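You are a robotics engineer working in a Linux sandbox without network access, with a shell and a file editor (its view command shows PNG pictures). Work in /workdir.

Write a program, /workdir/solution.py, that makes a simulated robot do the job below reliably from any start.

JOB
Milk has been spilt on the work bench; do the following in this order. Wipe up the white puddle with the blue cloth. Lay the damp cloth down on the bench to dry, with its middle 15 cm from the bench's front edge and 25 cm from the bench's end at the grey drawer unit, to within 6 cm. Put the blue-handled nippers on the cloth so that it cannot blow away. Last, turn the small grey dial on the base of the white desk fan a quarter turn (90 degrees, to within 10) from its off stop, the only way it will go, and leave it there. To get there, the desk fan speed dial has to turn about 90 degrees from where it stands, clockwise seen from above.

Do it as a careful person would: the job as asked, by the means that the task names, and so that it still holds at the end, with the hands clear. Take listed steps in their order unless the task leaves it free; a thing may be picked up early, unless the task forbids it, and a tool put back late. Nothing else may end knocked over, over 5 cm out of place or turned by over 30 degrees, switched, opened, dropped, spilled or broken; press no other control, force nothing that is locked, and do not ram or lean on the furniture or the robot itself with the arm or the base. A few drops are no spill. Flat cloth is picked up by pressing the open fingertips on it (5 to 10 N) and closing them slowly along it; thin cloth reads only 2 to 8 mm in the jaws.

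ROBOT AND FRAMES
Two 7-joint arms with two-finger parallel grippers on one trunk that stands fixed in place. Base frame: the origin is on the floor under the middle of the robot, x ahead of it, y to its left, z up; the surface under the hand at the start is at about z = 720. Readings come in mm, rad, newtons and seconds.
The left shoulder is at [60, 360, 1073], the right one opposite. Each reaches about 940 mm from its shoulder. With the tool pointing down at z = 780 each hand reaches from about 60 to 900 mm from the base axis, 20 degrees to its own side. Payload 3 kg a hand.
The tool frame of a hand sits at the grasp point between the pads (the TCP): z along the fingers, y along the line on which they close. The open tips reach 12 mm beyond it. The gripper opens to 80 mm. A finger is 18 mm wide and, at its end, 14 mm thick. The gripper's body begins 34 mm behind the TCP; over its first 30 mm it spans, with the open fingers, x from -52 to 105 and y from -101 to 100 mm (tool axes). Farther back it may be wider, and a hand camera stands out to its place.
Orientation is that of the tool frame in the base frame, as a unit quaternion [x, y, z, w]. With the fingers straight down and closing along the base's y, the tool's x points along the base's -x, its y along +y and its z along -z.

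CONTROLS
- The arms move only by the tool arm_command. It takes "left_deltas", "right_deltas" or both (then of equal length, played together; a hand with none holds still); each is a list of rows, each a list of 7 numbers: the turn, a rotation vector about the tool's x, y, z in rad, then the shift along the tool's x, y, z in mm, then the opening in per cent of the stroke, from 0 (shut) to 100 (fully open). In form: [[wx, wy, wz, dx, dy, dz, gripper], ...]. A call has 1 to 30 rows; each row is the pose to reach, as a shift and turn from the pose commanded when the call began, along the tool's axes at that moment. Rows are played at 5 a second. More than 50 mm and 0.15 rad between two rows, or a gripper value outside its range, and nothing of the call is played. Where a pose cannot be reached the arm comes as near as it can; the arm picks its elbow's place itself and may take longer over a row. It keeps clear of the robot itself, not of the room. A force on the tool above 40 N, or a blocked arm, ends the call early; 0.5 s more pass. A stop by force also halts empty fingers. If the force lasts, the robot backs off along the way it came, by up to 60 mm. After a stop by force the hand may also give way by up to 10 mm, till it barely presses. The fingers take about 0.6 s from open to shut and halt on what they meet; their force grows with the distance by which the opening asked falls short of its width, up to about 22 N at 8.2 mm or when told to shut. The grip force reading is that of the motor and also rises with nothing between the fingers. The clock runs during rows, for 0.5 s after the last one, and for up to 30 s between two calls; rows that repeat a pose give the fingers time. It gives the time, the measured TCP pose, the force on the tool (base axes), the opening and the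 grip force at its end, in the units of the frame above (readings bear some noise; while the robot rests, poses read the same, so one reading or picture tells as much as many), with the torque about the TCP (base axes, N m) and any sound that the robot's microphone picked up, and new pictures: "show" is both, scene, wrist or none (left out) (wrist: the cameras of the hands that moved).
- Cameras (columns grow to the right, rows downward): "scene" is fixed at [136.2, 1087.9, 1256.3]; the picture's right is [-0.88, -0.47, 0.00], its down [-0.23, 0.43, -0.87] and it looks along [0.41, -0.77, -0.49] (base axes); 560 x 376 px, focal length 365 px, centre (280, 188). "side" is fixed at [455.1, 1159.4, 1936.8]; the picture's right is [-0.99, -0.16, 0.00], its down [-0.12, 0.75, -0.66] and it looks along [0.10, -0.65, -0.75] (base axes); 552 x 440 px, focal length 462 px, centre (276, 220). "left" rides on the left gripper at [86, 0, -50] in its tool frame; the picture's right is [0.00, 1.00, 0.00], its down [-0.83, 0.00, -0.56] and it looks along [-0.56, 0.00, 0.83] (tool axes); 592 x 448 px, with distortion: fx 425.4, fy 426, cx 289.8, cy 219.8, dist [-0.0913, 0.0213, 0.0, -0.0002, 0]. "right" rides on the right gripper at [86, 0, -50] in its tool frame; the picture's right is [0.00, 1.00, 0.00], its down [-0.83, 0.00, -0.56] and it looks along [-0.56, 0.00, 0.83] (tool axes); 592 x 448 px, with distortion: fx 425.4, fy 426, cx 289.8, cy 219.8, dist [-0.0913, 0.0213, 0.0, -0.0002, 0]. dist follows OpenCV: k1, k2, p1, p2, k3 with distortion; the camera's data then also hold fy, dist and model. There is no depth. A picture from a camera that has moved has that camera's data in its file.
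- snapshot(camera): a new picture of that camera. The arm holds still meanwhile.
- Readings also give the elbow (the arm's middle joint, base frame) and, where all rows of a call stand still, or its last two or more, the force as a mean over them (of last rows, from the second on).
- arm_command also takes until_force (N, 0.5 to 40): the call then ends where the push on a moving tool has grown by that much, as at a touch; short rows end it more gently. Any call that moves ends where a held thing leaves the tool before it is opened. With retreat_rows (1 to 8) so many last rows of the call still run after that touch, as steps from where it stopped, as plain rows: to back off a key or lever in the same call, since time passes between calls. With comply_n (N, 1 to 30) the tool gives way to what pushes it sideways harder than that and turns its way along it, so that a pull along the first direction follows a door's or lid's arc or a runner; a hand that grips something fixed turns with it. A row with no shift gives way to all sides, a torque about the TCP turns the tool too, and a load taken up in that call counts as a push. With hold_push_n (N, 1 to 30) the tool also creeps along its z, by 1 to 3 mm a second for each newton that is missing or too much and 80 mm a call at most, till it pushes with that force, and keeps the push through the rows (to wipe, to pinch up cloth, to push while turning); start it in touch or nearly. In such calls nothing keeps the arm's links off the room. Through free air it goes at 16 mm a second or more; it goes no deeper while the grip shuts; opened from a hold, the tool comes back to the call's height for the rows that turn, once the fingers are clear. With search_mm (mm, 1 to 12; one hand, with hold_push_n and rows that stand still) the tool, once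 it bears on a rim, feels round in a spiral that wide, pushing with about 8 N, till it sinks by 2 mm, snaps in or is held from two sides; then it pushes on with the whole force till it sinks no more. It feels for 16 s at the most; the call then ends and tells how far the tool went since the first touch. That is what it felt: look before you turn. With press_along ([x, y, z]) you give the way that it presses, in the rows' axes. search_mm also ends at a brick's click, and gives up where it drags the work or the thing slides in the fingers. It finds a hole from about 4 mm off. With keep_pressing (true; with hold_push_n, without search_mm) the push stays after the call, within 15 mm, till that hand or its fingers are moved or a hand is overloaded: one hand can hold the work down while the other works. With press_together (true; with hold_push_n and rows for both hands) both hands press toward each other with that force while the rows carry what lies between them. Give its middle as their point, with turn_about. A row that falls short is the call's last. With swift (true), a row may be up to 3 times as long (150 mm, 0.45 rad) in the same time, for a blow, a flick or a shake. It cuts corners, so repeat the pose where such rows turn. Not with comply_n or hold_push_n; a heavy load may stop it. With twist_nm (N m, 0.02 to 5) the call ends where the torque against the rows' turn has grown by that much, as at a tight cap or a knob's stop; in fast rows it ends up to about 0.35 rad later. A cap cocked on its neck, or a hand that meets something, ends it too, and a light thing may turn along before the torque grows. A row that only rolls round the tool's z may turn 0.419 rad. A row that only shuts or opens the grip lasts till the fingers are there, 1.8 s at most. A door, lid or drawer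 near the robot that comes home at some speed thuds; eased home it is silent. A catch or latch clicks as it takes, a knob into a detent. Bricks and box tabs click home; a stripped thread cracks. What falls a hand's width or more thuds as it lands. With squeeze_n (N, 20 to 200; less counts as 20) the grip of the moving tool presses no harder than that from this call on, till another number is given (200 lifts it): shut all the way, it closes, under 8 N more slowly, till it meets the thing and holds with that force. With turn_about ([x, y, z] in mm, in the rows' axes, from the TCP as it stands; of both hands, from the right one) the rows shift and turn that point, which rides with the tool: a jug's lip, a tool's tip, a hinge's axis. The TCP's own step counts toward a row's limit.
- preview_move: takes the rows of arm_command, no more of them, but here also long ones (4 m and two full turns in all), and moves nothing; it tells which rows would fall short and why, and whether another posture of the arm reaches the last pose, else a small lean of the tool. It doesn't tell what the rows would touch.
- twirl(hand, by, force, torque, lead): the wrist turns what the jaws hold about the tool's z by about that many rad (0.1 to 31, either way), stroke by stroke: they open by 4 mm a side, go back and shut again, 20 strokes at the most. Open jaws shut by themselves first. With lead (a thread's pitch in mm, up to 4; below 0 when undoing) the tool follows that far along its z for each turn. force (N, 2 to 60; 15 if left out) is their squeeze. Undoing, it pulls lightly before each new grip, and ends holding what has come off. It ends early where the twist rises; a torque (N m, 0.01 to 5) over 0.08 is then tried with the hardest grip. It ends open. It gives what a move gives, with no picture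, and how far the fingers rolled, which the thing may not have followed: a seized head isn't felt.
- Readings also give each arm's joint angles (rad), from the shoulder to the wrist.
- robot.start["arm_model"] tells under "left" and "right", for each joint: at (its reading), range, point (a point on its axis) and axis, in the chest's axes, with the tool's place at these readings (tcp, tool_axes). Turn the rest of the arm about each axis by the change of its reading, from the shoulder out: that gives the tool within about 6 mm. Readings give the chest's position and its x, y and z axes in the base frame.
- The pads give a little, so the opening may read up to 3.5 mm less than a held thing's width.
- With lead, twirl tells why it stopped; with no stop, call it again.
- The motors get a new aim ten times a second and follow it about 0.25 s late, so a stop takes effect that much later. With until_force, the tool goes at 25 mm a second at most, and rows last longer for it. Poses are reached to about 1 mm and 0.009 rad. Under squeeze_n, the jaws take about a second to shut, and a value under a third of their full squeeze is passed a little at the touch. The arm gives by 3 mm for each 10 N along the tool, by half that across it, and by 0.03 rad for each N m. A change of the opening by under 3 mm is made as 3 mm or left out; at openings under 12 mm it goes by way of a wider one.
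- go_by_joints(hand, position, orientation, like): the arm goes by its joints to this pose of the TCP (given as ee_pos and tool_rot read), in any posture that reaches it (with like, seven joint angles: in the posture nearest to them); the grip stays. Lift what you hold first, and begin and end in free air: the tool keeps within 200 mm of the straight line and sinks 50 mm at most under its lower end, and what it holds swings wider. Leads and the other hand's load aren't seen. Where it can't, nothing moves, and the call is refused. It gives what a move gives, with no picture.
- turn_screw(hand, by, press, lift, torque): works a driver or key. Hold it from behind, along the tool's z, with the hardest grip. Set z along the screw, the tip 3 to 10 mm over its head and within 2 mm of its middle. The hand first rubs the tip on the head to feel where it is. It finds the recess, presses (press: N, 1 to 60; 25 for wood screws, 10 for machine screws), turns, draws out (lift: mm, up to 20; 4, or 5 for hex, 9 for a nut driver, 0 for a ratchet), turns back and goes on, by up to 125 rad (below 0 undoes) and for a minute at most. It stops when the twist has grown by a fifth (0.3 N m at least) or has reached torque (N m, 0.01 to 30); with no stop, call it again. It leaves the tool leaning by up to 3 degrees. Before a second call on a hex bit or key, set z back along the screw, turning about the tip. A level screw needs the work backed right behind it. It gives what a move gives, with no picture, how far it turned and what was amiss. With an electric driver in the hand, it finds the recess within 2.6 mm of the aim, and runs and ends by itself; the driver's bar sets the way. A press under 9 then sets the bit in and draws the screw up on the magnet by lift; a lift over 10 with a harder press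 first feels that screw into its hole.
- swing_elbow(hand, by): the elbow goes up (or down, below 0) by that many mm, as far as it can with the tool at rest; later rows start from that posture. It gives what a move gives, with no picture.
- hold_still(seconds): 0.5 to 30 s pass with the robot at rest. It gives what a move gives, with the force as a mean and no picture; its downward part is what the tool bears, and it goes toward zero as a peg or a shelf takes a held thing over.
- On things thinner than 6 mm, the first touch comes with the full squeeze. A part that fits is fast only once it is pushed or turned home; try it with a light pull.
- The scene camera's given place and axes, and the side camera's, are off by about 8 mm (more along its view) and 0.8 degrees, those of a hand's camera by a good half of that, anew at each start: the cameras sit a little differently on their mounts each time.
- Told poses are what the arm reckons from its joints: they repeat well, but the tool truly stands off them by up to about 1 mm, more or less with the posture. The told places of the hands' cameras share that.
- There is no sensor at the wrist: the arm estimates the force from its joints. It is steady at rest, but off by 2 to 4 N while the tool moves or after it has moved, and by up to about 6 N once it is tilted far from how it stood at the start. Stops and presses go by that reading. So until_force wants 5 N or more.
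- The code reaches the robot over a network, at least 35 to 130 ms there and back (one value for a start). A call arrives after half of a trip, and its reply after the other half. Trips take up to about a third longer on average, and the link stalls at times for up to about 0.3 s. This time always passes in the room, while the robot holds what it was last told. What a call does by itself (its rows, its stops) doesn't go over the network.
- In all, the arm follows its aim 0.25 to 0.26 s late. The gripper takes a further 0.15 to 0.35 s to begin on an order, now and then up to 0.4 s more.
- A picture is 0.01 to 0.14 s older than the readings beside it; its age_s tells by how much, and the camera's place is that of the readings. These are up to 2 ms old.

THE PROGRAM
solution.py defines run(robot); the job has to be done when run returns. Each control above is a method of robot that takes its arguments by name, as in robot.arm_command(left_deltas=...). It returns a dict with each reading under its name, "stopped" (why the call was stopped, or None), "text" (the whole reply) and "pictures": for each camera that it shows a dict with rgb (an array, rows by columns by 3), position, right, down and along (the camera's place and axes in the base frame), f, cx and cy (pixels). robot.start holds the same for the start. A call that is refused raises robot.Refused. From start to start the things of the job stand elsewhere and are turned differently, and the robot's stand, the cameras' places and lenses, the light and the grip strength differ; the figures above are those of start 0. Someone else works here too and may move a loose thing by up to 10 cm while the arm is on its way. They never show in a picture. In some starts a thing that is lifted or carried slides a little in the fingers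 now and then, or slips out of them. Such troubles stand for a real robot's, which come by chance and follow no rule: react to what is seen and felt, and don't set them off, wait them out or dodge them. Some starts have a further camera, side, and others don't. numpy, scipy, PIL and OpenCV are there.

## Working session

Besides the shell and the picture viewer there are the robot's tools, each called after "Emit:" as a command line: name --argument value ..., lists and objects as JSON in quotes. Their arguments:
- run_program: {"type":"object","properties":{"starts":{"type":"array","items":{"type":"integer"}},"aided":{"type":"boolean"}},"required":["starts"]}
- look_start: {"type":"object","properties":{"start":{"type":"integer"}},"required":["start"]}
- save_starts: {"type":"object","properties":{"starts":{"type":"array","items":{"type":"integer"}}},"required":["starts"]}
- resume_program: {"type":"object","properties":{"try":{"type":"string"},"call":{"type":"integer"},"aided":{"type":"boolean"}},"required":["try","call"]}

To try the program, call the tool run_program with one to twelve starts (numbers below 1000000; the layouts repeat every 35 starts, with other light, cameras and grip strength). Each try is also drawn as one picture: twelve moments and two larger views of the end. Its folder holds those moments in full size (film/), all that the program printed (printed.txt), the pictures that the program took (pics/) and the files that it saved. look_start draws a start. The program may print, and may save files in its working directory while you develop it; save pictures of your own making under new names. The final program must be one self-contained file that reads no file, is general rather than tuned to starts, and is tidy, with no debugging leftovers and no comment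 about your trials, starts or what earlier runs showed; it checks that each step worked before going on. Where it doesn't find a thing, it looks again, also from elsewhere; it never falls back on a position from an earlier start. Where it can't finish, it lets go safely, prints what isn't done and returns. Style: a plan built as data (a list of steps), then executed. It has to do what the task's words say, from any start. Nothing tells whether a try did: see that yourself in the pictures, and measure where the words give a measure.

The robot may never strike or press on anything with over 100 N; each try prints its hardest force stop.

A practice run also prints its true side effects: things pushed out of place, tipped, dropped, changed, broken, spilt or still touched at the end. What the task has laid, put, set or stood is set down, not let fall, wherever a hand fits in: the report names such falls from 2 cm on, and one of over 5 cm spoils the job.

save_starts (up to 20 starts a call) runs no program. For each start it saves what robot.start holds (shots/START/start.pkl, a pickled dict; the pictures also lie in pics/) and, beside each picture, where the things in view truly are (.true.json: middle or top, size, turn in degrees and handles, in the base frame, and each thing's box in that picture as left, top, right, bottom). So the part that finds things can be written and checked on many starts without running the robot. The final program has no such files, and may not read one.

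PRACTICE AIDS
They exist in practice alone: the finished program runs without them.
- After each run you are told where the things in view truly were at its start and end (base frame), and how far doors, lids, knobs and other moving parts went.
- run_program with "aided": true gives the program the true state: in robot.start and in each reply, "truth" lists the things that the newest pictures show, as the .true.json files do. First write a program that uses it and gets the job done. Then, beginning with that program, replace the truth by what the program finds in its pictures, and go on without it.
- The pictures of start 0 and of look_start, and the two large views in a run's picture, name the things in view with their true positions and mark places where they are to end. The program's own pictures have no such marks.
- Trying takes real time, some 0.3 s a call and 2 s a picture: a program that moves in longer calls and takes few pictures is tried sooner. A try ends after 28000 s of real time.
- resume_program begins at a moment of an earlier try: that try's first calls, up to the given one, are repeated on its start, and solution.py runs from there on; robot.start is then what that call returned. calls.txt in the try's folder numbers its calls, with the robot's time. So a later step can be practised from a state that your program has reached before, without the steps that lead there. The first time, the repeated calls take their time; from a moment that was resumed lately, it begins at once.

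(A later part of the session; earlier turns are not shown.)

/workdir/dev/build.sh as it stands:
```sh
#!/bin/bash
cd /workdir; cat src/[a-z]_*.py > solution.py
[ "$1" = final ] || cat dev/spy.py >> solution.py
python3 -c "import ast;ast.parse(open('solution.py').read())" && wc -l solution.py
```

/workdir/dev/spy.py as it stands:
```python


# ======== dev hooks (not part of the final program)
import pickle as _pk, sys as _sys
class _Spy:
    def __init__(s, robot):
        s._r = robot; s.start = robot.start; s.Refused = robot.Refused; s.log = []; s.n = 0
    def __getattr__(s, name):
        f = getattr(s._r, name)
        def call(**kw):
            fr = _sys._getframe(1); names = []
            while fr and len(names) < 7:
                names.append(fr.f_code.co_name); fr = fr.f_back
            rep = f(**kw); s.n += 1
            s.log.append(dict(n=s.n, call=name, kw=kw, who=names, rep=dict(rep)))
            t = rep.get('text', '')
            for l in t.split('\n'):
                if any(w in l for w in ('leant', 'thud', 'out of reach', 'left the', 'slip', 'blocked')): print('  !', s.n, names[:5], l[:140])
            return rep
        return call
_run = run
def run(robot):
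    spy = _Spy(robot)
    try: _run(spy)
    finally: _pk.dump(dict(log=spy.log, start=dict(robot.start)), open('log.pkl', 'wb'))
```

View /workdir/runs/031_start275/film.png

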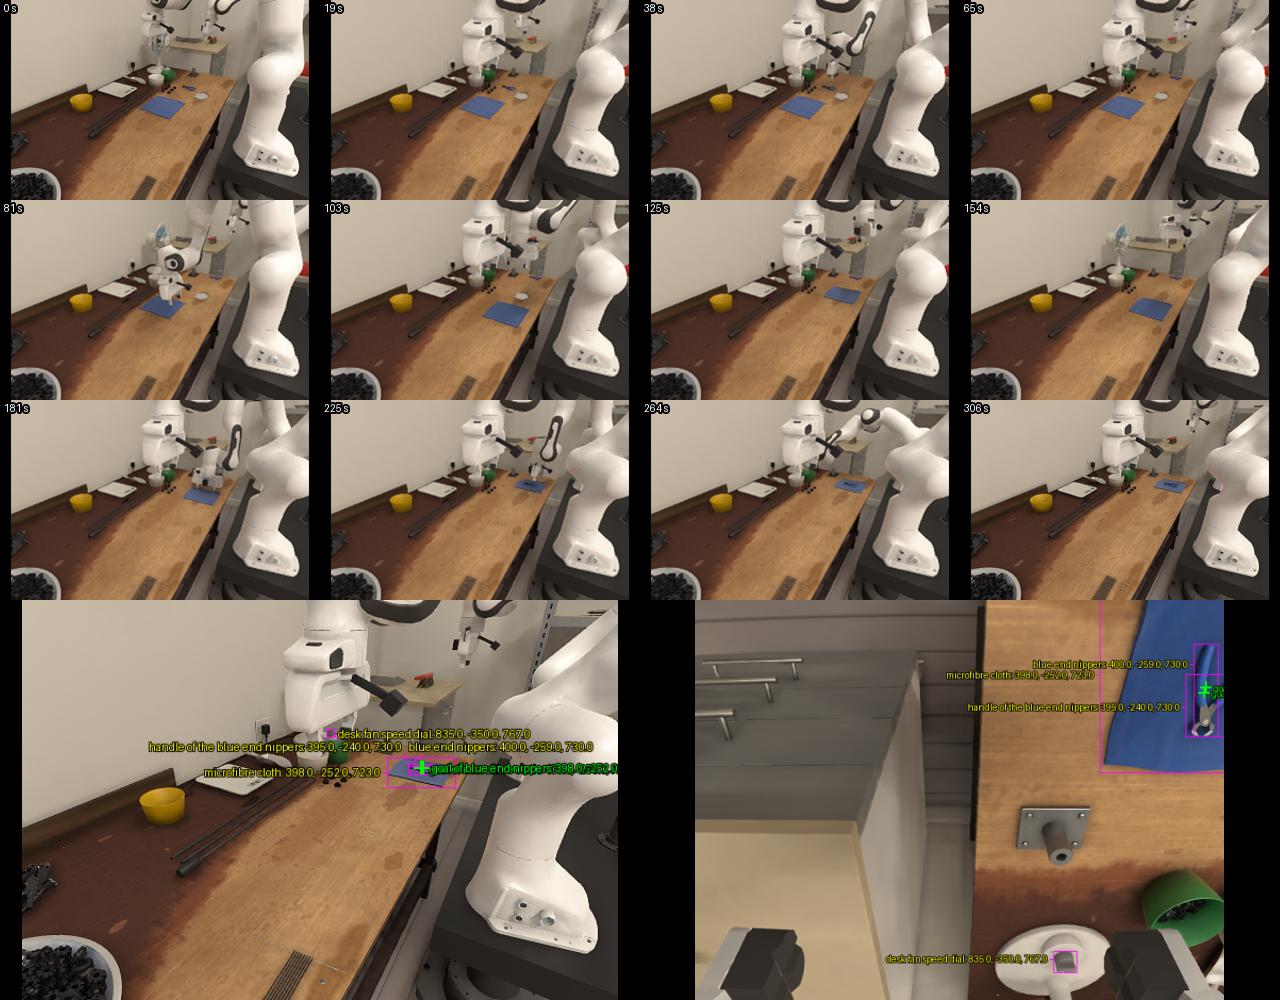

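```bash
cd /workdir; dev/build.sh final; awk 'length>120' solution.py; python3 -m pyflakes solution.py 2>&1 | head; grep -n -i -E "open\(|pickle|truth|debug|trial|start [0-9]|run [0-9]" solution.py; diff dev/final_024.py solution.py; md5sum solution.py
```

```text
1245 solution.py
python3.13: No module named pyflakes
736c736,738
<         for _ in range(3):
---
>         for attempt in range(3):
>             if attempt:
>                 self.follow([raised(self.pose, 3)])
752c754
<             self.go(self.way_out[0], step=15)
---
>             self.go(self.way_out[0], step=15, turn=3)
1013,1014c1015,1022
< def carry_route(job, grasp, target, carries):
<     """The lowest and shortest clear way from a grasp to over a target, as poses; None if there is none."""
---
> def landing(job, grasp, targets):
>     """The pose that sets the nippers down on the first target where the hand has room; None if there is none."""
>     poses = (grasp.pose + [*(target - grasp.held.middle), 0, 0, 0] for target in targets)
>     return next((pose for pose in poses if job.room.clearance([pose], hand_shape(grasp.opening)) > 12), None)
> 
> 
> def carry_route(job, grasp, end, carries):
>     """The lowest and shortest clear way from over a grasp to over a spot, as poses; None if there is none."""
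1016d1023
<     end = target + start - grasp.held.middle
1031,1033c1038,1041
< def plan_carry(job, arm, target):
<     for carries, grasp in product((LOW_CARRIES, HIGH_CARRIES), grasps(job, arm, target)[:30]):
<         route = carry_route(job, grasp, target, carries)
---
> def plan_carry(job, arm, targets):
>     for carries, grasp in product((LOW_CARRIES, HIGH_CARRIES), grasps(job, arm, targets[0])[:30]):
>         down = landing(job, grasp, targets)
>         route = down is not None and carry_route(job, grasp, down[:2], carries)
1036c1044
<                 and arm.reaches([*approach, *route, raised(route[-1], grasp.pose[2] - route[-1][2])]):
---
>                 and arm.reaches([*approach, *route, down]):
1042,1043c1050,1051
< def move_nippers(job, target):
<     """Take the nippers from above, carry them low, and set them down with their middle on a target."""
---
> def move_nippers(job, targets):
>     """Take the nippers from above, carry them low, and set them down with their middle on one of the targets."""
1045c1053
<     grasp, route = plan_carry(job, arm, target)
---
>     grasp, route = plan_carry(job, arm, targets)
1094,1097c1102,1104
<     """Put the nippers on the roomiest spot beside the cloth's lane."""
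<     places = lattice(np.arange(40, 460, 10), np.arange(40, 560, 10))
<     spots = job.bench.place(*places.T)
<     clutter, tall = job.room.clutter, job.room.taller_than(35)
---
>     """Put the nippers on a roomy spot beside the cloth's lane."""
>     spots = job.bench.place(*lattice(np.arange(40, 460, 8), np.arange(40, 560, 8)).T)
>     bodies = spots[:, None] + job.nippers.body() - job.nippers.middle
1099,1102c1106,1109
<     margins = [cloth_lane(job).query(spots)[0] - 85, places.min(1) - 75, reach - 330, 680 - reach,
<                spatial.cKDTree(clutter[:, :2]).query(spots)[0] - 65, spatial.cKDTree(tall[:, :2]).query(spots)[0] - 90]
<     merit = np.minimum(np.min(margins, axis=0), 20) - 0.1 * np.linalg.norm(spots - job.drying_place(), axis=1)
<     move_nippers(job, spots[merit.argmax()])
---
>     margins = [cloth_lane(job).query(bodies)[0].min(1) - 32, job.bench.measure(bodies).min((1, 2)) - 40,
>                spatial.cKDTree(job.room.clutter[:, :2]).query(bodies)[0].min(1) - 15, reach - 330, 680 - reach]
>     merit = np.minimum(np.min(margins, axis=0), 15) - 0.1 * np.linalg.norm(spots - job.drying_place(), axis=1)
>     move_nippers(job, spots[np.argsort(-merit)[:100]])
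1109c1116
<         move_nippers(job, job.cloth.middle)
---
>         move_nippers(job, [job.cloth.middle])
1123c1130
< WAY_OUT = ((4, 4, DIAL_LEAN), (55, 14, 41), (110, 60, 38), (200, 160, 42))    # back from the dial, up, lean
---
> WAY_OUT = ((8, 4, DIAL_LEAN), (55, 14, 41), (110, 60, 38), (200, 160, 42))    # back from the dial, up, lean
1127c1134
<     return pose_at(fan.dial - back * unit(yaw), Fan.KNOB + 3 + up, yaw, lean)
---
>     return pose_at(fan.dial - back * unit(yaw), Fan.KNOB + 4 + up, yaw, lean)
1164c1171
<     """Reach in under the cage and turn the knob in short strokes, opening the fingers between them."""
---
>     """Reach in under the cage and turn the knob in short strokes, with the fingers open and lifted between them."""
1182c1189,1190
<         arm.go(first, turn=4)
---
>         arm.go(dial_pose(fan, first[3], *WAY_OUT[0]), turn=3)
>         arm.go(first)
1190a1199
>             arm.go(dial_pose(fan, arm.pose[3], *WAY_OUT[0]))
d15b8d1938749f135ba7e2ae4282c0f7  solution.py
```

Emit:
run_program --starts '[281,282,284,285,289,292,293,294,295,296,297,298]'

```text
start 281: the program ran to its end; ended at 281 s after 172 calls; force stops 0; side effects: none; picture: runs/032_start281/film.png
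truly, at the start (base frame, mm): microfibre cloth middle [553.0, 248.0, 723.0], its own corners [[453.0, 351.0, 725.0], [448.0, 154.0, 723.0], [646.0, 148.0, 723.0], [652.0, 345.0, 724.0]], 100% lying open; bare front of the bench top [375.0, 130.0, 720.0], turned -90.0 degrees; blue end nippers middle [565.0, -101.0, 725.0], turned 91.0 degrees; desk fan speed dial middle [835.0, -300.0, 767.0], turned to 0.0 degrees (shut 0.0, open 120.0); desk fan vanes middle [863.0, -300.0, 985.0], turned to 0.0 degrees (shut 0.0, open 180.0); single runner middle [650.0, 70.0, 742.0], turned -90.0 degrees; single notch middle [605.0, 70.0, 726.0], turned -90.0 degrees; spare end of the long tie wire middle [565.0, 71.0, 720.0], turned to 0.0 degrees (shut -130.0, open 130.0); spare end of the long tie wire middle [545.0, 71.0, 720.0], turned to 0.0 degrees (shut -130.0, open 130.0); spare end of the long tie wire middle [525.0, 71.0, 720.0], turned to 0.0 degrees (shut -130.0, open 130.0); spare end of the long tie wire middle [545.0, 54.0, 720.0], turned to -0.0 degrees (shut -130.0, open 130.0); spare end of the long tie wire middle [525.0, 54.0, 720.0], turned to -0.0 degrees (shut -130.0, open 130.0); single runner middle [650.0, 25.0, 742.0], turned -70.0 degrees; spare end of the long tie wire middle [566.0, 36.0, 720.0], turned 91.0 degrees; single notch middle [605.0, 25.0, 726.0], turned -75.0 degrees; spare end of the long tie wire middle [546.0, 36.0, 720.0], turned 91.0 degrees
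truly, at the end (base frame, mm): microfibre cloth middle [395.0, -200.0, 723.0], its own corners [[292.0, -100.0, 725.0], [295.0, -297.0, 723.0], [491.0, -297.0, 723.0], [491.0, -99.0, 724.0]], 100% lying open; bare front of the bench top [375.0, 130.0, 720.0], turned -90.0 degrees; blue end nippers middle [387.0, -197.0, 730.0], turned 92.0 degrees; desk fan speed dial middle [834.0, -299.0, 767.0], turned to 91.1 degrees (shut 0.0, open 120.0)
truly, parts that move: desk fan speed dial turns from 0 (shut) to 120 (open) degrees: 0 at the start, 0 to 91.1 on the way, 91.1 at the end; desk fan vanes turns from 0 (shut) to 180 (open) degrees: 0 at the start, 0 to 34978.6 on the way, 34978.6 at the end; spare end of the long tie wire turns from -130 (shut) to 130 (open) degrees: 0 at the start, 0 to 0 on the way, 0 at the end; spare end of the long tie wire turns from -130 (shut) to 130 (open) degrees: 0 at the start, 0 to 0 on the way, 0 at the end; spare end of the long tie wire turns from -130 (shut) to 130 (open) degrees: 0 at the start, 0 to 0 on the way, 0 at the end; spare end of the long tie wire turns from -130 (shut) to 130 (open) degrees: -0 at the start, -0 to -0 on the way, -0 at the end; spare end of the long tie wire turns from -130 (shut) to 130 (open) degrees: -0 at the start, -0 to -0 on the way, -0 at the end; handle of the blue end nippers turns from 0 (shut) to 15 (open) degrees: 15 at the start, 15 to 15 on the way, 15 at the end
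The dial stands at 0 degrees.
The dial stands at 92 degrees.
All done.

start 282: the program ran to its end; ended at 326 s after 197 calls; force stops 0; side effects: none; picture: runs/032_start282/film.png
truly, at the start (base frame, mm): microfibre cloth middle [503.0, 198.0, 723.0], its own corners [[403.0, 301.0, 725.0], [398.0, 104.0, 723.0], [596.0, 98.0, 723.0], [602.0, 295.0, 724.0]], 100% lying open; bare front of the bench top [325.0, 80.0, 720.0], turned -90.0 degrees; blue end nippers middle [480.0, -263.0, 725.0], turned -86.0 degrees; desk fan speed dial middle [785.0, -350.0, 767.0], turned to 0.0 degrees (shut 0.0, open 120.0); desk fan vanes middle [813.0, -350.0, 985.0], turned to 0.0 degrees (shut 0.0, open 180.0); single runner middle [600.0, 20.0, 742.0], turned -90.0 degrees; single notch middle [555.0, 20.0, 726.0], turned -90.0 degrees; single runner middle [600.0, -25.0, 742.0], turned -70.0 degrees; handle of the blue end nippers middle [461.0, -266.0, 725.0], turned to 15.0 degrees (shut 0.0, open 15.0); desk fan middle [855.0, -350.0, 919.0], turned -90.0 degrees; single notch middle [555.0, -25.0, 726.0], turned -75.0 degrees; shaft with a handle middle [638.0, 300.0, 728.0], turned -177.0 degrees; parts scale tare button middle [784.0, 115.0, 739.0], slid to -0.0 (shut 0.0, open 2.0); umbrella shaft middle [673.0, 300.0, 724.0], turned 0.0 degrees; single runner middle [600.0, -70.0, 742.0], turned -50.0 degrees; white tub middle [700.0, -60.0, 753.0], turned -90.0 degrees
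truly, at the end (base frame, mm): microfibre cloth middle [351.0, -250.0, 723.0], its own corners [[249.0, -149.0, 725.0], [249.0, -346.0, 723.0], [445.0, -349.0, 723.0], [448.0, -151.0, 724.0]], 100% lying open; bare front of the bench top [325.0, 80.0, 720.0], turned -90.0 degrees; blue end nippers middle [358.0, -249.0, 730.0], turned -88.0 degrees; desk fan speed dial middle [784.0, -349.0, 767.0], turned to 89.9 degrees (shut 0.0, open 120.0); handle of the blue end nippers middle [339.0, -251.0, 730.0], turned to 15.0 degrees (shut 0.0, open 15.0); umbrella handle middle [637.0, 590.0, 732.0], turned -177.0 degrees
truly, parts that move: desk fan speed dial turns from 0 (shut) to 120 (open) degrees: 0 at the start, 0 to 90 on the way, 89.9 at the end; desk fan vanes turns from 0 (shut) to 180 (open) degrees: 0 at the start, 0 to 35686.2 on the way, 35686.2 at the end; handle of the blue end nippers turns from 0 (shut) to 15 (open) degrees: 15 at the start, 15 to 15 on the way, 15 at the end; parts scale tare button slides from 0 (shut) to 2 (open) mm: -0 at the start, -0 to -0 on the way, -0 at the end; spare end of the long tie wire turns from -130 (shut) to 130 (open) degrees: 0 at the start, 0 to 0 on the way, 0 at the end; spare end of the long tie wire turns from -130 (shut) to 130 (open) degrees: 0 at the start, 0 to 0 on the way, 0 at the end; spare end of the long tie wire turns from -130 (shut) to 130 (open) degrees: 0 at the start, 0 to 0 on the way, 0 at the end; spare end of the long tie wire turns from -130 (shut) to 130 (open) degrees: 0 at the start, 0 to 0 on the way, 0 at the end
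The dial stands at 0 degrees.
The dial stands at 91 degrees.
All done.

start 284: the program ran to its end; ended at 302 s after 190 calls; force stops 0; side effects: none; picture: runs/032_start284/film.png
truly, at the start (base frame, mm): microfibre cloth middle [553.0, 298.0, 723.0], its own corners [[453.0, 401.0, 725.0], [448.0, 204.0, 723.0], [646.0, 198.0, 723.0], [652.0, 395.0, 724.0]], 100% lying open; bare front of the bench top [375.0, 180.0, 720.0], turned -90.0 degrees; blue end nippers middle [556.0, -75.0, 725.0], turned 17.0 degrees; desk fan speed dial middle [835.0, -250.0, 767.0], turned to 0.0 degrees (shut 0.0, open 120.0); handle of the blue end nippers middle [564.0, -93.0, 725.0], turned to 15.0 degrees (shut 0.0, open 15.0); spare end of the long tie wire middle [527.0, -46.0, 720.0], turned to 0.0 degrees (shut -130.0, open 130.0); desk fan vanes middle [863.0, -250.0, 985.0], turned to 0.0 degrees (shut 0.0, open 180.0); spare end of the long tie wire middle [547.0, -29.0, 720.0], turned to 0.0 degrees (shut -130.0, open 130.0); spare end of the long tie wire middle [547.0, -11.0, 720.0], turned -89.0 degrees; spare end of the long tie wire middle [545.0, 121.0, 720.0], turned to 0.0 degrees (shut -130.0, open 130.0); spare end of the long tie wire middle [525.0, 121.0, 720.0], turned to 0.0 degrees (shut -130.0, open 130.0); single notch middle [605.0, 120.0, 726.0], turned -90.0 degrees; spare end of the long tie wire middle [567.0, -11.0, 720.0], turned -89.0 degrees; single runner middle [650.0, 120.0, 742.0], turned -90.0 degrees; spare end of the long tie wire middle [545.0, 104.0, 720.0], turned to -0.0 degrees (shut -130.0, open 130.0); spare end of the long tie wire middle [525.0, 104.0, 720.0], turned to -0.0 degrees (shut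 -130.0, open 130.0)
truly, at the end (base frame, mm): microfibre cloth middle [400.0, -156.0, 723.0], its own corners [[299.0, -55.0, 725.0], [298.0, -252.0, 723.0], [494.0, -255.0, 723.0], [498.0, -58.0, 724.0]], 100% lying open; bare front of the bench top [375.0, 180.0, 720.0], turned -90.0 degrees; blue end nippers middle [399.0, -147.0, 730.0], turned 17.0 degrees; desk fan speed dial middle [834.0, -250.0, 767.0], turned to 91.1 degrees (shut 0.0, open 120.0); hand brush middle [610.0, -820.0, 929.0], turned -90.0 degrees
truly, parts that move: desk fan speed dial turns from 0 (shut) to 120 (open) degrees: 0 at the start, 0 to 91.1 on the way, 91.1 at the end; handle of the blue end nippers turns from 0 (shut) to 15 (open) degrees: 15 at the start, 15 to 15 on the way, 15 at the end; spare end of the long tie wire turns from -130 (shut) to 130 (open) degrees: 0 at the start, 0 to 0 on the way, 0 at the end; desk fan vanes turns from 0 (shut) to 180 (open) degrees: 0 at the start, 0 to 33613.4 on the way, 33613.4 at the end; spare end of the long tie wire turns from -130 (shut) to 130 (open) degrees: 0 at the start, 0 to 0 on the way, 0 at the end; spare end of the long tie wire turns from -130 (shut) to 130 (open) degrees: 0 at the start, 0 to 0 on the way, 0 at the end; spare end of the long tie wire turns from -130 (shut) to 130 (open) degrees: 0 at the start, 0 to 0 on the way, 0 at the end; spare end of the long tie wire turns from -130 (shut) to 130 (open) degrees: -0 at the start, -0 to -0 on the way, -0 at the end
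The dial stands at 0 degrees.
The dial stands at 92 degrees.
All done.

start 285: the program ran to its end; ended at 323 s after 194 calls; force stops 0; side effects: none; picture: runs/032_start285/film.png
truly, at the start (base frame, mm): microfibre cloth middle [553.0, 248.0, 723.0], its own corners [[453.0, 351.0, 725.0], [448.0, 154.0, 723.0], [646.0, 148.0, 723.0], [652.0, 345.0, 724.0]], 100% lying open; bare front of the bench top [375.0, 130.0, 720.0], turned -90.0 degrees; blue end nippers middle [490.0, -274.0, 725.0], turned -130.0 degrees; desk fan speed dial middle [835.0, -300.0, 767.0], turned to 0.0 degrees (shut 0.0, open 120.0); handle of the blue end nippers middle [474.0, -263.0, 725.0], turned to 15.0 degrees (shut 0.0, open 15.0); single notch middle [605.0, 70.0, 726.0], turned -90.0 degrees; single notch middle [605.0, 25.0, 726.0], turned -75.0 degrees; single notch middle [605.0, -20.0, 726.0], turned -60.0 degrees; single runner middle [650.0, 70.0, 742.0], turned -90.0 degrees; single runner middle [650.0, 25.0, 742.0], turned -70.0 degrees; single runner middle [650.0, -20.0, 742.0], turned -50.0 degrees
truly, at the end (base frame, mm): microfibre cloth middle [399.0, -202.0, 723.0], its own corners [[296.0, -102.0, 725.0], [298.0, -299.0, 723.0], [494.0, -300.0, 723.0], [495.0, -103.0, 724.0]], 100% lying open; bare front of the bench top [375.0, 130.0, 720.0], turned -90.0 degrees; blue end nippers middle [404.0, -206.0, 730.0], turned -132.0 degrees; desk fan speed dial middle [834.0, -300.0, 767.0], turned to 90.5 degrees (shut 0.0, open 120.0)
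truly, parts that move: desk fan speed dial turns from 0 (shut) to 120 (open) degrees: 0 at the start, 0 to 90.5 on the way, 90.5 at the end; handle of the blue end nippers turns from 0 (shut) to 15 (open) degrees: 15 at the start, 15 to 15 on the way, 15 at the end; desk fan vanes turns from 0 (shut) to 180 (open) degrees: 0 at the start, 0 to 34420.9 on the way, 34420.9 at the end; parts scale tare button slides from 0 (shut) to 2 (open) mm: -0 at the start, -0 to -0 on the way, -0 at the end; spare end of the long tie wire turns from -130 (shut) to 130 (open) degrees: 0 at the start, 0 to 0 on the way, 0 at the end; spare end of the long tie wire turns from -130 (shut) to 130 (open) degrees: 0 at the start, 0 to 0 on the way, 0 at the end; spare end of the long tie wire turns from -130 (shut) to 130 (open) degrees: 0 at the start, 0 to 0 on the way, 0 at the end; spare end of the long tie wire turns from -130 (shut) to 130 (open) degrees: 0 at the start, 0 to 0 on the way, 0 at the end
The dial stands at 0 degrees.
The dial stands at 91 degrees.
All done.

start 289: the program ran to its end; ended at 278 s after 173 calls; force stops 0; side effects: none; picture: runs/032_start289/film.png
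truly, at the start (base frame, mm): microfibre cloth middle [503.0, 298.0, 723.0], its own corners [[403.0, 401.0, 725.0], [398.0, 204.0, 723.0], [596.0, 198.0, 723.0], [602.0, 395.0, 724.0]], 100% lying open; bare front of the bench top [325.0, 180.0, 720.0], turned -90.0 degrees; blue end nippers middle [627.0, -274.0, 725.0], turned -86.0 degrees; desk fan speed dial middle [785.0, -250.0, 767.0], turned to 0.0 degrees (shut 0.0, open 120.0); desk fan vanes middle [813.0, -250.0, 985.0], turned to 0.0 degrees (shut 0.0, open 180.0); desk fan middle [855.0, -250.0, 919.0], turned -90.0 degrees; handle of the blue end nippers middle [608.0, -277.0, 725.0], turned to 15.0 degrees (shut 0.0, open 15.0); single runner middle [600.0, 120.0, 742.0], turned -90.0 degrees; single notch middle [555.0, 120.0, 726.0], turned -90.0 degrees; spare end of the long tie wire middle [515.0, 121.0, 720.0], turned to 0.0 degrees (shut -130.0, open 130.0); spare end of the long tie wire middle [495.0, 121.0, 720.0], turned to 0.0 degrees (shut -130.0, open 130.0); spare end of the long tie wire middle [475.0, 121.0, 720.0], turned to 0.0 degrees (shut -130.0, open 130.0); spare end of the long tie wire middle [515.0, 104.0, 720.0], turned to -0.0 degrees (shut -130.0, open 130.0); spare end of the long tie wire middle [475.0, 104.0, 720.0], turned to -0.0 degrees (shut -130.0, open 130.0); spare end of the long tie wire middle [516.0, 86.0, 720.0], turned 91.0 degrees; spare end of the long tie wire middle [476.0, 86.0, 720.0], turned 91.0 degrees
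truly, at the end (base frame, mm): microfibre cloth middle [354.0, -151.0, 723.0], its own corners [[251.0, -51.0, 725.0], [253.0, -248.0, 723.0], [449.0, -249.0, 723.0], [450.0, -51.0, 724.0]], 100% lying open; bare front of the bench top [325.0, 180.0, 720.0], turned -90.0 degrees; blue end nippers middle [362.0, -152.0, 730.0], turned -87.0 degrees; desk fan speed dial middle [784.0, -250.0, 767.0], turned to 90.3 degrees (shut 0.0, open 120.0); hand brush middle [560.0, -820.0, 929.0], turned -90.0 degrees
truly, parts that move: desk fan speed dial turns from 0 (shut) to 120 (open) degrees: 0 at the start, 0 to 90.6 on the way, 90.3 at the end; desk fan vanes turns from 0 (shut) to 180 (open) degrees: 0 at the start, 0 to 35281.1 on the way, 35281.1 at the end; handle of the blue end nippers turns from 0 (shut) to 15 (open) degrees: 15 at the start, -0 to 15 on the way, 15 at the end; spare end of the long tie wire turns from -130 (shut) to 130 (open) degrees: 0 at the start, 0 to 0 on the way, 0 at the end; spare end of the long tie wire turns from -130 (shut) to 130 (open) degrees: 0 at the start, 0 to 0 on the way, 0 at the end; spare end of the long tie wire turns from -130 (shut) to 130 (open) degrees: 0 at the start, 0 to 0 on the way, 0 at the end; spare end of the long tie wire turns from -130 (shut) to 130 (open) degrees: -0 at the start, -0 to -0 on the way, -0 at the end; spare end of the long tie wire turns from -130 (shut) to 130 (open) degrees: -0 at the start, -0 to -0 on the way, -0 at the end
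The dial stands at 0 degrees.
The dial stands at 92 degrees.
All done.

start 292: the program ran to its end; ended at 282 s after 172 calls; force stops 0; side effects: none; picture: runs/032_start292/film.png
truly, at the start (base frame, mm): microfibre cloth middle [503.0, 248.0, 723.0], its own corners [[403.0, 351.0, 725.0], [398.0, 154.0, 723.0], [596.0, 148.0, 723.0], [602.0, 345.0, 724.0]], 100% lying open; bare front of the bench top [325.0, 130.0, 720.0], turned -90.0 degrees; blue end nippers middle [639.0, -288.0, 725.0], turned -22.0 degrees; desk fan speed dial middle [785.0, -300.0, 767.0], turned to 0.0 degrees (shut 0.0, open 120.0); desk fan vanes middle [813.0, -300.0, 985.0], turned to 0.0 degrees (shut 0.0, open 180.0); handle of the blue end nippers middle [633.0, -307.0, 725.0], turned to 15.0 degrees (shut 0.0, open 15.0); green tub middle [670.0, -140.0, 753.0], turned -90.0 degrees; spare end of the long tie wire middle [517.0, -96.0, 720.0], turned to 0.0 degrees (shut -130.0, open 130.0); spare end of the long tie wire middle [497.0, -96.0, 720.0], turned to 0.0 degrees (shut -130.0, open 130.0); spare end of the long tie wire middle [477.0, -96.0, 720.0], turned to 0.0 degrees (shut -130.0, open 130.0); spare end of the long tie wire middle [517.0, -79.0, 720.0], turned to 0.0 degrees (shut -130.0, open 130.0); spare end of the long tie wire middle [497.0, -79.0, 720.0], turned to 0.0 degrees (shut -130.0, open 130.0); single runner middle [600.0, 70.0, 742.0], turned -90.0 degrees; spare end of the long tie wire middle [497.0, -61.0, 720.0], turned -89.0 degrees; single notch middle [555.0, 70.0, 726.0], turned -90.0 degrees; spare end of the long tie wire middle [477.0, -61.0, 720.0], turned -89.0 degrees
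truly, at the end (base frame, mm): microfibre cloth middle [346.0, -208.0, 723.0], its own corners [[243.0, -108.0, 725.0], [246.0, -306.0, 723.0], [441.0, -306.0, 723.0], [442.0, -109.0, 724.0]], 100% lying open; bare front of the bench top [325.0, 130.0, 720.0], turned -90.0 degrees; blue end nippers middle [349.0, -199.0, 730.0], turned -25.0 degrees; desk fan speed dial middle [785.0, -300.0, 767.0], turned to 90.4 degrees (shut 0.0, open 120.0); hand brush middle [560.0, -870.0, 929.0], turned -90.0 degrees; umbrella handle middle [637.0, 640.0, 732.0], turned -177.0 degrees
truly, parts that move: desk fan speed dial turns from 0 (shut) to 120 (open) degrees: 0 at the start, 0 to 90.4 on the way, 90.4 at the end; desk fan vanes turns from 0 (shut) to 180 (open) degrees: 0 at the start, 0 to 37049.9 on the way, 37049.9 at the end; handle of the blue end nippers turns from 0 (shut) to 15 (open) degrees: 15 at the start, 15 to 15 on the way, 15 at the end; spare end of the long tie wire turns from -130 (shut) to 130 (open) degrees: 0 at the start, 0 to 0 on the way, 0 at the end; spare end of the long tie wire turns from -130 (shut) to 130 (open) degrees: 0 at the start, 0 to 0 on the way, 0 at the end; spare end of the long tie wire turns from -130 (shut) to 130 (open) degrees: 0 at the start, 0 to 0 on the way, 0 at the end; spare end of the long tie wire turns from -130 (shut) to 130 (open) degrees: 0 at the start, 0 to 0 on the way, 0 at the end; spare end of the long tie wire turns from -130 (shut) to 130 (open) degrees: 0 at the start, 0 to 0 on the way, 0 at the end
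The dial stands at 0 degrees.
The dial stands at 91 degrees.
All done.

start 293: the program ran to its end; ended at 317 s after 190 calls; force stops 0; side effects: none; picture: runs/032_start293/film.png
truly, at the start (base frame, mm): microfibre cloth middle [552.0, 198.0, 723.0], its own corners [[453.0, 302.0, 725.0], [448.0, 105.0, 723.0], [646.0, 98.0, 723.0], [652.0, 295.0, 724.0]], 100% lying open; bare front of the bench top [375.0, 80.0, 720.0], turned -90.0 degrees; blue end nippers middle [480.0, -400.0, 725.0], turned 87.0 degrees; desk fan speed dial middle [835.0, -350.0, 767.0], turned to 0.0 degrees (shut 0.0, open 120.0); spare end of the long tie wire middle [525.0, 21.0, 720.0], turned to 0.0 degrees (shut -130.0, open 130.0); spare end of the long tie wire middle [545.0, 21.0, 720.0], turned to 0.0 degrees (shut -130.0, open 130.0); spare end of the long tie wire middle [565.0, 21.0, 720.0], turned to 0.0 degrees (shut -130.0, open 130.0); single notch middle [605.0, 20.0, 726.0], turned -90.0 degrees; spare end of the long tie wire middle [526.0, -14.0, 720.0], turned 91.0 degrees; single runner middle [650.0, 20.0, 742.0], turned -90.0 degrees; single notch middle [605.0, -25.0, 726.0], turned -75.0 degrees; single runner middle [650.0, -25.0, 742.0], turned -70.0 degrees; desk fan vanes middle [863.0, -350.0, 985.0], turned to 0.0 degrees (shut 0.0, open 180.0); single notch middle [605.0, -70.0, 726.0], turned -60.0 degrees; single runner middle [650.0, -70.0, 742.0], turned -50.0 degrees; spare end of the long tie wire middle [527.0, -111.0, 720.0], turned -89.0 degrees
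truly, at the end (base frame, mm): microfibre cloth middle [398.0, -249.0, 723.0], its own corners [[295.0, -149.0, 725.0], [297.0, -347.0, 723.0], [493.0, -346.0, 723.0], [493.0, -149.0, 724.0]], 100% lying open; bare front of the bench top [375.0, 80.0, 720.0], turned -90.0 degrees; blue end nippers middle [389.0, -248.0, 730.0], turned 90.0 degrees; desk fan speed dial middle [835.0, -350.0, 767.0], turned to 91.2 degrees (shut 0.0, open 120.0); handle of the blue end nippers middle [409.0, -246.0, 730.0], turned to 15.0 degrees (shut 0.0, open 15.0)
truly, parts that move: desk fan speed dial turns from 0 (shut) to 120 (open) degrees: 0 at the start, 0 to 91.2 on the way, 91.2 at the end; spare end of the long tie wire turns from -130 (shut) to 130 (open) degrees: 0 at the start, 0 to 0 on the way, 0 at the end; spare end of the long tie wire turns from -130 (shut) to 130 (open) degrees: 0 at the start, 0 to 0 on the way, 0 at the end; spare end of the long tie wire turns from -130 (shut) to 130 (open) degrees: 0 at the start, 0 to 0 on the way, 0 at the end; desk fan vanes turns from 0 (shut) to 180 (open) degrees: 0 at the start, 0 to 35482.8 on the way, 35482.8 at the end; handle of the blue end nippers turns from 0 (shut) to 15 (open) degrees: 15 at the start, 15 to 15 on the way, 15 at the end; spare end of the long tie wire turns from -130 (shut) to 130 (open) degrees: 0 at the start, 0 to 0 on the way, 0 at the end; spare end of the long tie wire turns from -130 (shut) to 130 (open) degrees: 0 at the start, 0 to 0 on the way, 0 at the end
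The dial stands at 0 degrees.
The dial stands at 93 degrees.
All done.

start 294: the program ran to its end; ended at 286 s after 174 calls; force stops 0; side effects: none; picture: runs/032_start294/film.png
truly, at the start (base frame, mm): microfibre cloth middle [502.0, 198.0, 723.0], its own corners [[403.0, 302.0, 725.0], [398.0, 105.0, 723.0], [596.0, 98.0, 723.0], [602.0, 295.0, 724.0]], 100% lying open; bare front of the bench top [325.0, 80.0, 720.0], turned -90.0 degrees; blue end nippers middle [669.0, -345.0, 725.0], turned 147.0 degrees; desk fan speed dial middle [785.0, -350.0, 767.0], turned to 0.0 degrees (shut 0.0, open 120.0); parts scale tare button middle [784.0, 115.0, 739.0], slid to -0.0 (shut 0.0, open 2.0); desk fan vanes middle [813.0, -350.0, 985.0], turned to 0.0 degrees (shut 0.0, open 180.0); single runner middle [600.0, 20.0, 742.0], turned -90.0 degrees; single runner middle [600.0, -25.0, 742.0], turned -70.0 degrees; white tub middle [700.0, -60.0, 753.0], turned -90.0 degrees; single notch middle [555.0, 20.0, 726.0], turned -90.0 degrees; shaft with a handle middle [638.0, 300.0, 728.0], turned -177.0 degrees; umbrella shaft middle [672.0, 300.0, 724.0], turned 0.0 degrees; umbrella shaft middle [706.0, 300.0, 724.0], turned 0.0 degrees; parts scale middle [870.0, 170.0, 729.0], turned -90.0 degrees; single notch middle [555.0, -25.0, 726.0], turned -75.0 degrees; single runner middle [600.0, -70.0, 742.0], turned -50.0 degrees
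truly, at the end (base frame, mm): microfibre cloth middle [349.0, -250.0, 723.0], its own corners [[246.0, -151.0, 725.0], [249.0, -348.0, 723.0], [445.0, -347.0, 723.0], [444.0, -150.0, 724.0]], 100% lying open; bare front of the bench top [325.0, 80.0, 720.0], turned -90.0 degrees; blue end nippers middle [342.0, -257.0, 730.0], turned 137.0 degrees; desk fan speed dial middle [784.0, -351.0, 767.0], turned to 91.6 degrees (shut 0.0, open 120.0); umbrella handle middle [637.0, 591.0, 732.0], turned -177.0 degrees; handle of the blue end nippers middle [354.0, -241.0, 730.0], turned to 15.0 degrees (shut 0.0, open 15.0)
truly, parts that move: desk fan speed dial turns from 0 (shut) to 120 (open) degrees: 0 at the start, 0 to 91.6 on the way, 91.6 at the end; parts scale tare button slides from 0 (shut) to 2 (open) mm: -0 at the start, -0 to -0 on the way, -0 at the end; desk fan vanes turns from 0 (shut) to 180 (open) degrees: 0 at the start, 0 to 38060.2 on the way, 38060.2 at the end; handle of the blue end nippers turns from 0 (shut) to 15 (open) degrees: 15 at the start, 15 to 15 on the way, 15 at the end; spare end of the long tie wire turns from -130 (shut) to 130 (open) degrees: 0 at the start, 0 to 0 on the way, 0 at the end; spare end of the long tie wire turns from -130 (shut) to 130 (open) degrees: 0 at the start, 0 to 0 on the way, 0 at the end; spare end of the long tie wire turns from -130 (shut) to 130 (open) degrees: 0 at the start, 0 to 0 on the way, 0 at the end; spare end of the long tie wire turns from -130 (shut) to 130 (open) degrees: 0 at the start, 0 to 0 on the way, 0 at the end
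The dial stands at 0 degrees.
The dial stands at 92 degrees.
All done.

start 295: the program ran to its end; ended at 279 s after 173 calls; force stops 0; side effects: none; picture: runs/032_start295/film.png
truly, at the start (base frame, mm): microfibre cloth middle [503.0, 248.0, 723.0], its own corners [[403.0, 351.0, 725.0], [398.0, 154.0, 723.0], [596.0, 148.0, 723.0], [602.0, 345.0, 724.0]], 100% lying open; bare front of the bench top [325.0, 130.0, 720.0], turned -90.0 degrees; blue end nippers middle [667.0, -306.0, 725.0], turned 69.0 degrees; desk fan speed dial middle [785.0, -300.0, 767.0], turned to 0.0 degrees (shut 0.0, open 120.0); desk fan vanes middle [813.0, -300.0, 985.0], turned to 0.0 degrees (shut 0.0, open 180.0); single runner middle [600.0, 70.0, 742.0], turned -90.0 degrees; single notch middle [555.0, 70.0, 726.0], turned -90.0 degrees; single runner middle [600.0, 25.0, 742.0], turned -70.0 degrees; parts scale tare button middle [784.0, 165.0, 739.0], slid to -0.0 (shut 0.0, open 2.0); shaft with a handle middle [638.0, 350.0, 728.0], turned -177.0 degrees; green tub middle [670.0, -140.0, 753.0], turned -90.0 degrees; spare end of the long tie wire middle [515.0, 54.0, 720.0], turned to -0.0 degrees (shut -130.0, open 130.0); single notch middle [555.0, 25.0, 726.0], turned -75.0 degrees; spare end of the long tie wire middle [477.0, -96.0, 720.0], turned to 0.0 degrees (shut -130.0, open 130.0); spare end of the long tie wire middle [516.0, 36.0, 720.0], turned 91.0 degrees; umbrella shaft middle [673.0, 350.0, 724.0], turned 0.0 degrees
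truly, at the end (base frame, mm): microfibre cloth middle [346.0, -200.0, 723.0], its own corners [[245.0, -98.0, 725.0], [243.0, -295.0, 723.0], [440.0, -299.0, 723.0], [444.0, -102.0, 724.0]], 100% lying open; bare front of the bench top [325.0, 130.0, 720.0], turned -90.0 degrees; blue end nippers middle [343.0, -198.0, 730.0], turned 72.0 degrees; desk fan speed dial middle [784.0, -300.0, 767.0], turned to 90.4 degrees (shut 0.0, open 120.0); hand brush middle [560.0, -870.0, 929.0], turned -90.0 degrees
truly, parts that move: desk fan speed dial turns from 0 (shut) to 120 (open) degrees: 0 at the start, 0 to 90.4 on the way, 90.4 at the end; desk fan vanes turns from 0 (shut) to 180 (open) degrees: 0 at the start, 0 to 34774.9 on the way, 34774.9 at the end; parts scale tare button slides from 0 (shut) to 2 (open) mm: -0 at the start, -0 to -0 on the way, -0 at the end; spare end of the long tie wire turns from -130 (shut) to 130 (open) degrees: -0 at the start, -0 to -0 on the way, -0 at the end; spare end of the long tie wire turns from -130 (shut) to 130 (open) degrees: 0 at the start, 0 to 0 on the way, 0 at the end; spare end of the long tie wire turns from -130 (shut) to 130 (open) degrees: 0 at the start, 0 to 0 on the way, 0 at the end; handle of the blue end nippers turns from 0 (shut) to 15 (open) degrees: 15 at the start, 15 to 15 on the way, 15 at the end; spare end of the long tie wire turns from -130 (shut) to 130 (open) degrees: 0 at the start, 0 to 0 on the way, 0 at the end
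The dial stands at 0 degrees.
The dial stands at 92 degrees.
All done.

start 296: the program ran to its end; ended at 288 s after 178 calls; force stops 0; side effects: none; picture: runs/032_start296/film.png
truly, at the start (base frame, mm): microfibre cloth middle [502.0, 198.0, 723.0], its own corners [[403.0, 302.0, 725.0], [398.0, 105.0, 723.0], [596.0, 98.0, 723.0], [602.0, 295.0, 724.0]], 100% lying open; bare front of the bench top [325.0, 80.0, 720.0], turned -90.0 degrees; blue end nippers middle [444.0, -462.0, 725.0], turned -87.0 degrees; desk fan speed dial middle [785.0, -350.0, 767.0], turned to 0.0 degrees (shut 0.0, open 120.0); handle of the blue end nippers middle [424.0, -464.0, 725.0], turned to 15.0 degrees (shut 0.0, open 15.0); spare end of the long tie wire middle [477.0, -146.0, 720.0], turned to 0.0 degrees (shut -130.0, open 130.0); single runner middle [600.0, 20.0, 742.0], turned -90.0 degrees; single notch middle [555.0, 20.0, 726.0], turned -90.0 degrees; spare end of the long tie wire middle [515.0, 21.0, 720.0], turned to 0.0 degrees (shut -130.0, open 130.0); spare end of the long tie wire middle [495.0, 21.0, 720.0], turned to 0.0 degrees (shut -130.0, open 130.0); spare end of the long tie wire middle [475.0, 4.0, 720.0], turned to -0.0 degrees (shut -130.0, open 130.0); spare end of the long tie wire middle [517.0, -146.0, 720.0], turned to 0.0 degrees (shut -130.0, open 130.0); single runner middle [600.0, -25.0, 742.0], turned -70.0 degrees; single notch middle [555.0, -25.0, 726.0], turned -75.0 degrees; spare end of the long tie wire middle [497.0, -129.0, 720.0], turned to 0.0 degrees (shut -130.0, open 130.0); spare end of the long tie wire middle [476.0, -14.0, 720.0], turned 91.0 degrees
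truly, at the end (base frame, mm): microfibre cloth middle [351.0, -254.0, 723.0], its own corners [[249.0, -153.0, 725.0], [250.0, -350.0, 723.0], [445.0, -352.0, 723.0], [447.0, -155.0, 724.0]], 100% lying open; bare front of the bench top [325.0, 80.0, 720.0], turned -90.0 degrees; blue end nippers middle [359.0, -253.0, 730.0], turned -87.0 degrees; desk fan speed dial middle [785.0, -350.0, 767.0], turned to 90.2 degrees (shut 0.0, open 120.0); handle of the blue end nippers middle [340.0, -256.0, 730.0], turned to 15.0 degrees (shut 0.0, open 15.0); umbrella handle middle [637.0, 591.0, 732.0], turned -177.0 degrees
truly, parts that move: desk fan speed dial turns from 0 (shut) to 120 (open) degrees: 0 at the start, 0 to 90.2 on the way, 90.2 at the end; handle of the blue end nippers turns from 0 (shut) to 15 (open) degrees: 15 at the start, 15 to 15 on the way, 15 at the end; spare end of the long tie wire turns from -130 (shut) to 130 (open) degrees: 0 at the start, 0 to 0 on the way, 0 at the end; spare end of the long tie wire turns from -130 (shut) to 130 (open) degrees: 0 at the start, 0 to 0 on the way, 0 at the end; spare end of the long tie wire turns from -130 (shut) to 130 (open) degrees: 0 at the start, 0 to 0 on the way, 0 at the end; spare end of the long tie wire turns from -130 (shut) to 130 (open) degrees: -0 at the start, -0 to -0 on the way, -0 at the end; spare end of the long tie wire turns from -130 (shut) to 130 (open) degrees: 0 at the start, 0 to 0 on the way, 0 at the end; spare end of the long tie wire turns from -130 (shut) to 130 (open) degrees: 0 at the start, 0 to 0 on the way, 0 at the end
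The dial stands at 0 degrees.
The dial stands at 91 degrees.
All done.

start 297: the program ran to its end; ended at 327 s after 197 calls; force stops 0; side effects: none; picture: runs/032_start297/film.png
truly, at the start (base frame, mm): microfibre cloth middle [503.0, 198.0, 723.0], its own corners [[403.0, 301.0, 725.0], [398.0, 104.0, 723.0], [596.0, 98.0, 723.0], [602.0, 295.0, 724.0]], 100% lying open; bare front of the bench top [325.0, 80.0, 720.0], turned -90.0 degrees; blue end nippers middle [453.0, -395.0, 725.0], turned 139.0 degrees; desk fan speed dial middle [785.0, -350.0, 767.0], turned to 0.0 degrees (shut 0.0, open 120.0); handle of the blue end nippers middle [465.0, -379.0, 725.0], turned to 15.0 degrees (shut 0.0, open 15.0); single runner middle [600.0, 20.0, 742.0], turned -90.0 degrees; single notch middle [555.0, 20.0, 726.0], turned -90.0 degrees; parts scale tare button middle [784.0, 115.0, 739.0], slid to -0.0 (shut 0.0, open 2.0); single runner middle [600.0, -25.0, 742.0], turned -70.0 degrees; spare end of the long tie wire middle [497.0, -146.0, 720.0], turned to 0.0 degrees (shut -130.0, open 130.0); shaft with a handle middle [638.0, 300.0, 728.0], turned -177.0 degrees; umbrella shaft middle [673.0, 300.0, 724.0], turned 0.0 degrees; spare end of the long tie wire middle [497.0, -129.0, 720.0], turned to 0.0 degrees (shut -130.0, open 130.0); single notch middle [555.0, -25.0, 726.0], turned -75.0 degrees; umbrella shaft middle [707.0, 300.0, 724.0], turned 0.0 degrees; white tub middle [700.0, -60.0, 753.0], turned -90.0 degrees
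truly, at the end (base frame, mm): microfibre cloth middle [350.0, -248.0, 723.0], its own corners [[248.0, -148.0, 725.0], [249.0, -345.0, 723.0], [445.0, -346.0, 723.0], [446.0, -149.0, 724.0]], 100% lying open; bare front of the bench top [325.0, 80.0, 720.0], turned -90.0 degrees; blue end nippers middle [345.0, -252.0, 730.0], turned 141.0 degrees; desk fan speed dial middle [784.0, -349.0, 767.0], turned to 90.1 degrees (shut 0.0, open 120.0); umbrella handle middle [637.0, 590.0, 732.0], turned -177.0 degrees
truly, parts that move: desk fan speed dial turns from 0 (shut) to 120 (open) degrees: 0 at the start, 0 to 90.1 on the way, 90.1 at the end; handle of the blue end nippers turns from 0 (shut) to 15 (open) degrees: 15 at the start, 15 to 15 on the way, 15 at the end; parts scale tare button slides from 0 (shut) to 2 (open) mm: -0 at the start, -0 to -0 on the way, -0 at the end; spare end of the long tie wire turns from -130 (shut) to 130 (open) degrees: 0 at the start, 0 to 0 on the way, 0 at the end; spare end of the long tie wire turns from -130 (shut) to 130 (open) degrees: 0 at the start, 0 to 0 on the way, 0 at the end; desk fan vanes turns from 0 (shut) to 180 (open) degrees: 0 at the start, 0 to 36141.1 on the way, 36141.1 at the end; spare end of the long tie wire turns from -130 (shut) to 130 (open) degrees: 0 at the start, 0 to 0 on the way, 0 at the end; spare end of the long tie wire turns from -130 (shut) to 130 (open) degrees: 0 at the start, 0 to 0 on the way, 0 at the end
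The dial stands at 0 degrees.
The dial stands at 91 degrees.
All done.

start 298: the program ran to its end; ended at 333 s after 192 calls; force stops 0; side effects: none; picture: runs/032_start298/film.png
truly, at the start (base frame, mm): microfibre cloth middle [553.0, 248.0, 723.0], its own corners [[453.0, 351.0, 725.0], [448.0, 154.0, 723.0], [646.0, 148.0, 723.0], [652.0, 345.0, 724.0]], 100% lying open; bare front of the bench top [375.0, 130.0, 720.0], turned -90.0 degrees; blue end nippers middle [340.0, -184.0, 725.0], turned -119.0 degrees; desk fan speed dial middle [835.0, -300.0, 767.0], turned to 0.0 degrees (shut 0.0, open 120.0); desk fan vanes middle [863.0, -300.0, 985.0], turned to 0.0 degrees (shut 0.0, open 180.0); green tub middle [720.0, -140.0, 753.0], turned -90.0 degrees; desk fan middle [905.0, -300.0, 919.0], turned -90.0 degrees; spare end of the long tie wire middle [567.0, -96.0, 720.0], turned to 0.0 degrees (shut -130.0, open 130.0); spare end of the long tie wire middle [547.0, -96.0, 720.0], turned to 0.0 degrees (shut -130.0, open 130.0); spare end of the long tie wire middle [527.0, -96.0, 720.0], turned to 0.0 degrees (shut -130.0, open 130.0); spare end of the long tie wire middle [567.0, -79.0, 720.0], turned to 0.0 degrees (shut -130.0, open 130.0); spare end of the long tie wire middle [547.0, -79.0, 720.0], turned to 0.0 degrees (shut -130.0, open 130.0); spare end of the long tie wire middle [527.0, -79.0, 720.0], turned to 0.0 degrees (shut -130.0, open 130.0); single runner middle [650.0, 70.0, 742.0], turned -90.0 degrees; single notch middle [605.0, 70.0, 726.0], turned -90.0 degrees; spare end of the long tie wire middle [547.0, -61.0, 720.0], turned -89.0 degrees
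truly, at the end (base frame, mm): microfibre cloth middle [396.0, -203.0, 723.0], its own corners [[294.0, -102.0, 725.0], [295.0, -299.0, 723.0], [491.0, -301.0, 723.0], [493.0, -103.0, 724.0]], 100% lying open; bare front of the bench top [375.0, 130.0, 720.0], turned -90.0 degrees; blue end nippers middle [405.0, -204.0, 730.0], turned -119.0 degrees; desk fan speed dial middle [834.0, -302.0, 767.0], turned to 93.5 degrees (shut 0.0, open 120.0)
truly, parts that move: desk fan speed dial turns from 0 (shut) to 120 (open) degrees: 0 at the start, 0 to 93.5 on the way, 93.5 at the end; desk fan vanes turns from 0 (shut) to 180 (open) degrees: 0 at the start, 0 to 34522.4 on the way, 34522.4 at the end; spare end of the long tie wire turns from -130 (shut) to 130 (open) degrees: 0 at the start, 0 to 0 on the way, 0 at the end; spare end of the long tie wire turns from -130 (shut) to 130 (open) degrees: 0 at the start, 0 to 0 on the way, 0 at the end; spare end of the long tie wire turns from -130 (shut) to 130 (open) degrees: 0 at the start, 0 to 0 on the way, 0 at the end; spare end of the long tie wire turns from -130 (shut) to 130 (open) degrees: 0 at the start, 0 to 0 on the way, 0 at the end; spare end of the long tie wire turns from -130 (shut) to 130 (open) degrees: 0 at the start, 0 to 0 on the way, 0 at the end; spare end of the long tie wire turns from -130 (shut) to 130 (open) degrees: 0 at the start, 0 to 0 on the way, 0 at the end
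The dial stands at 0 degrees.
The dial stands at 94 degrees.
All done.
```

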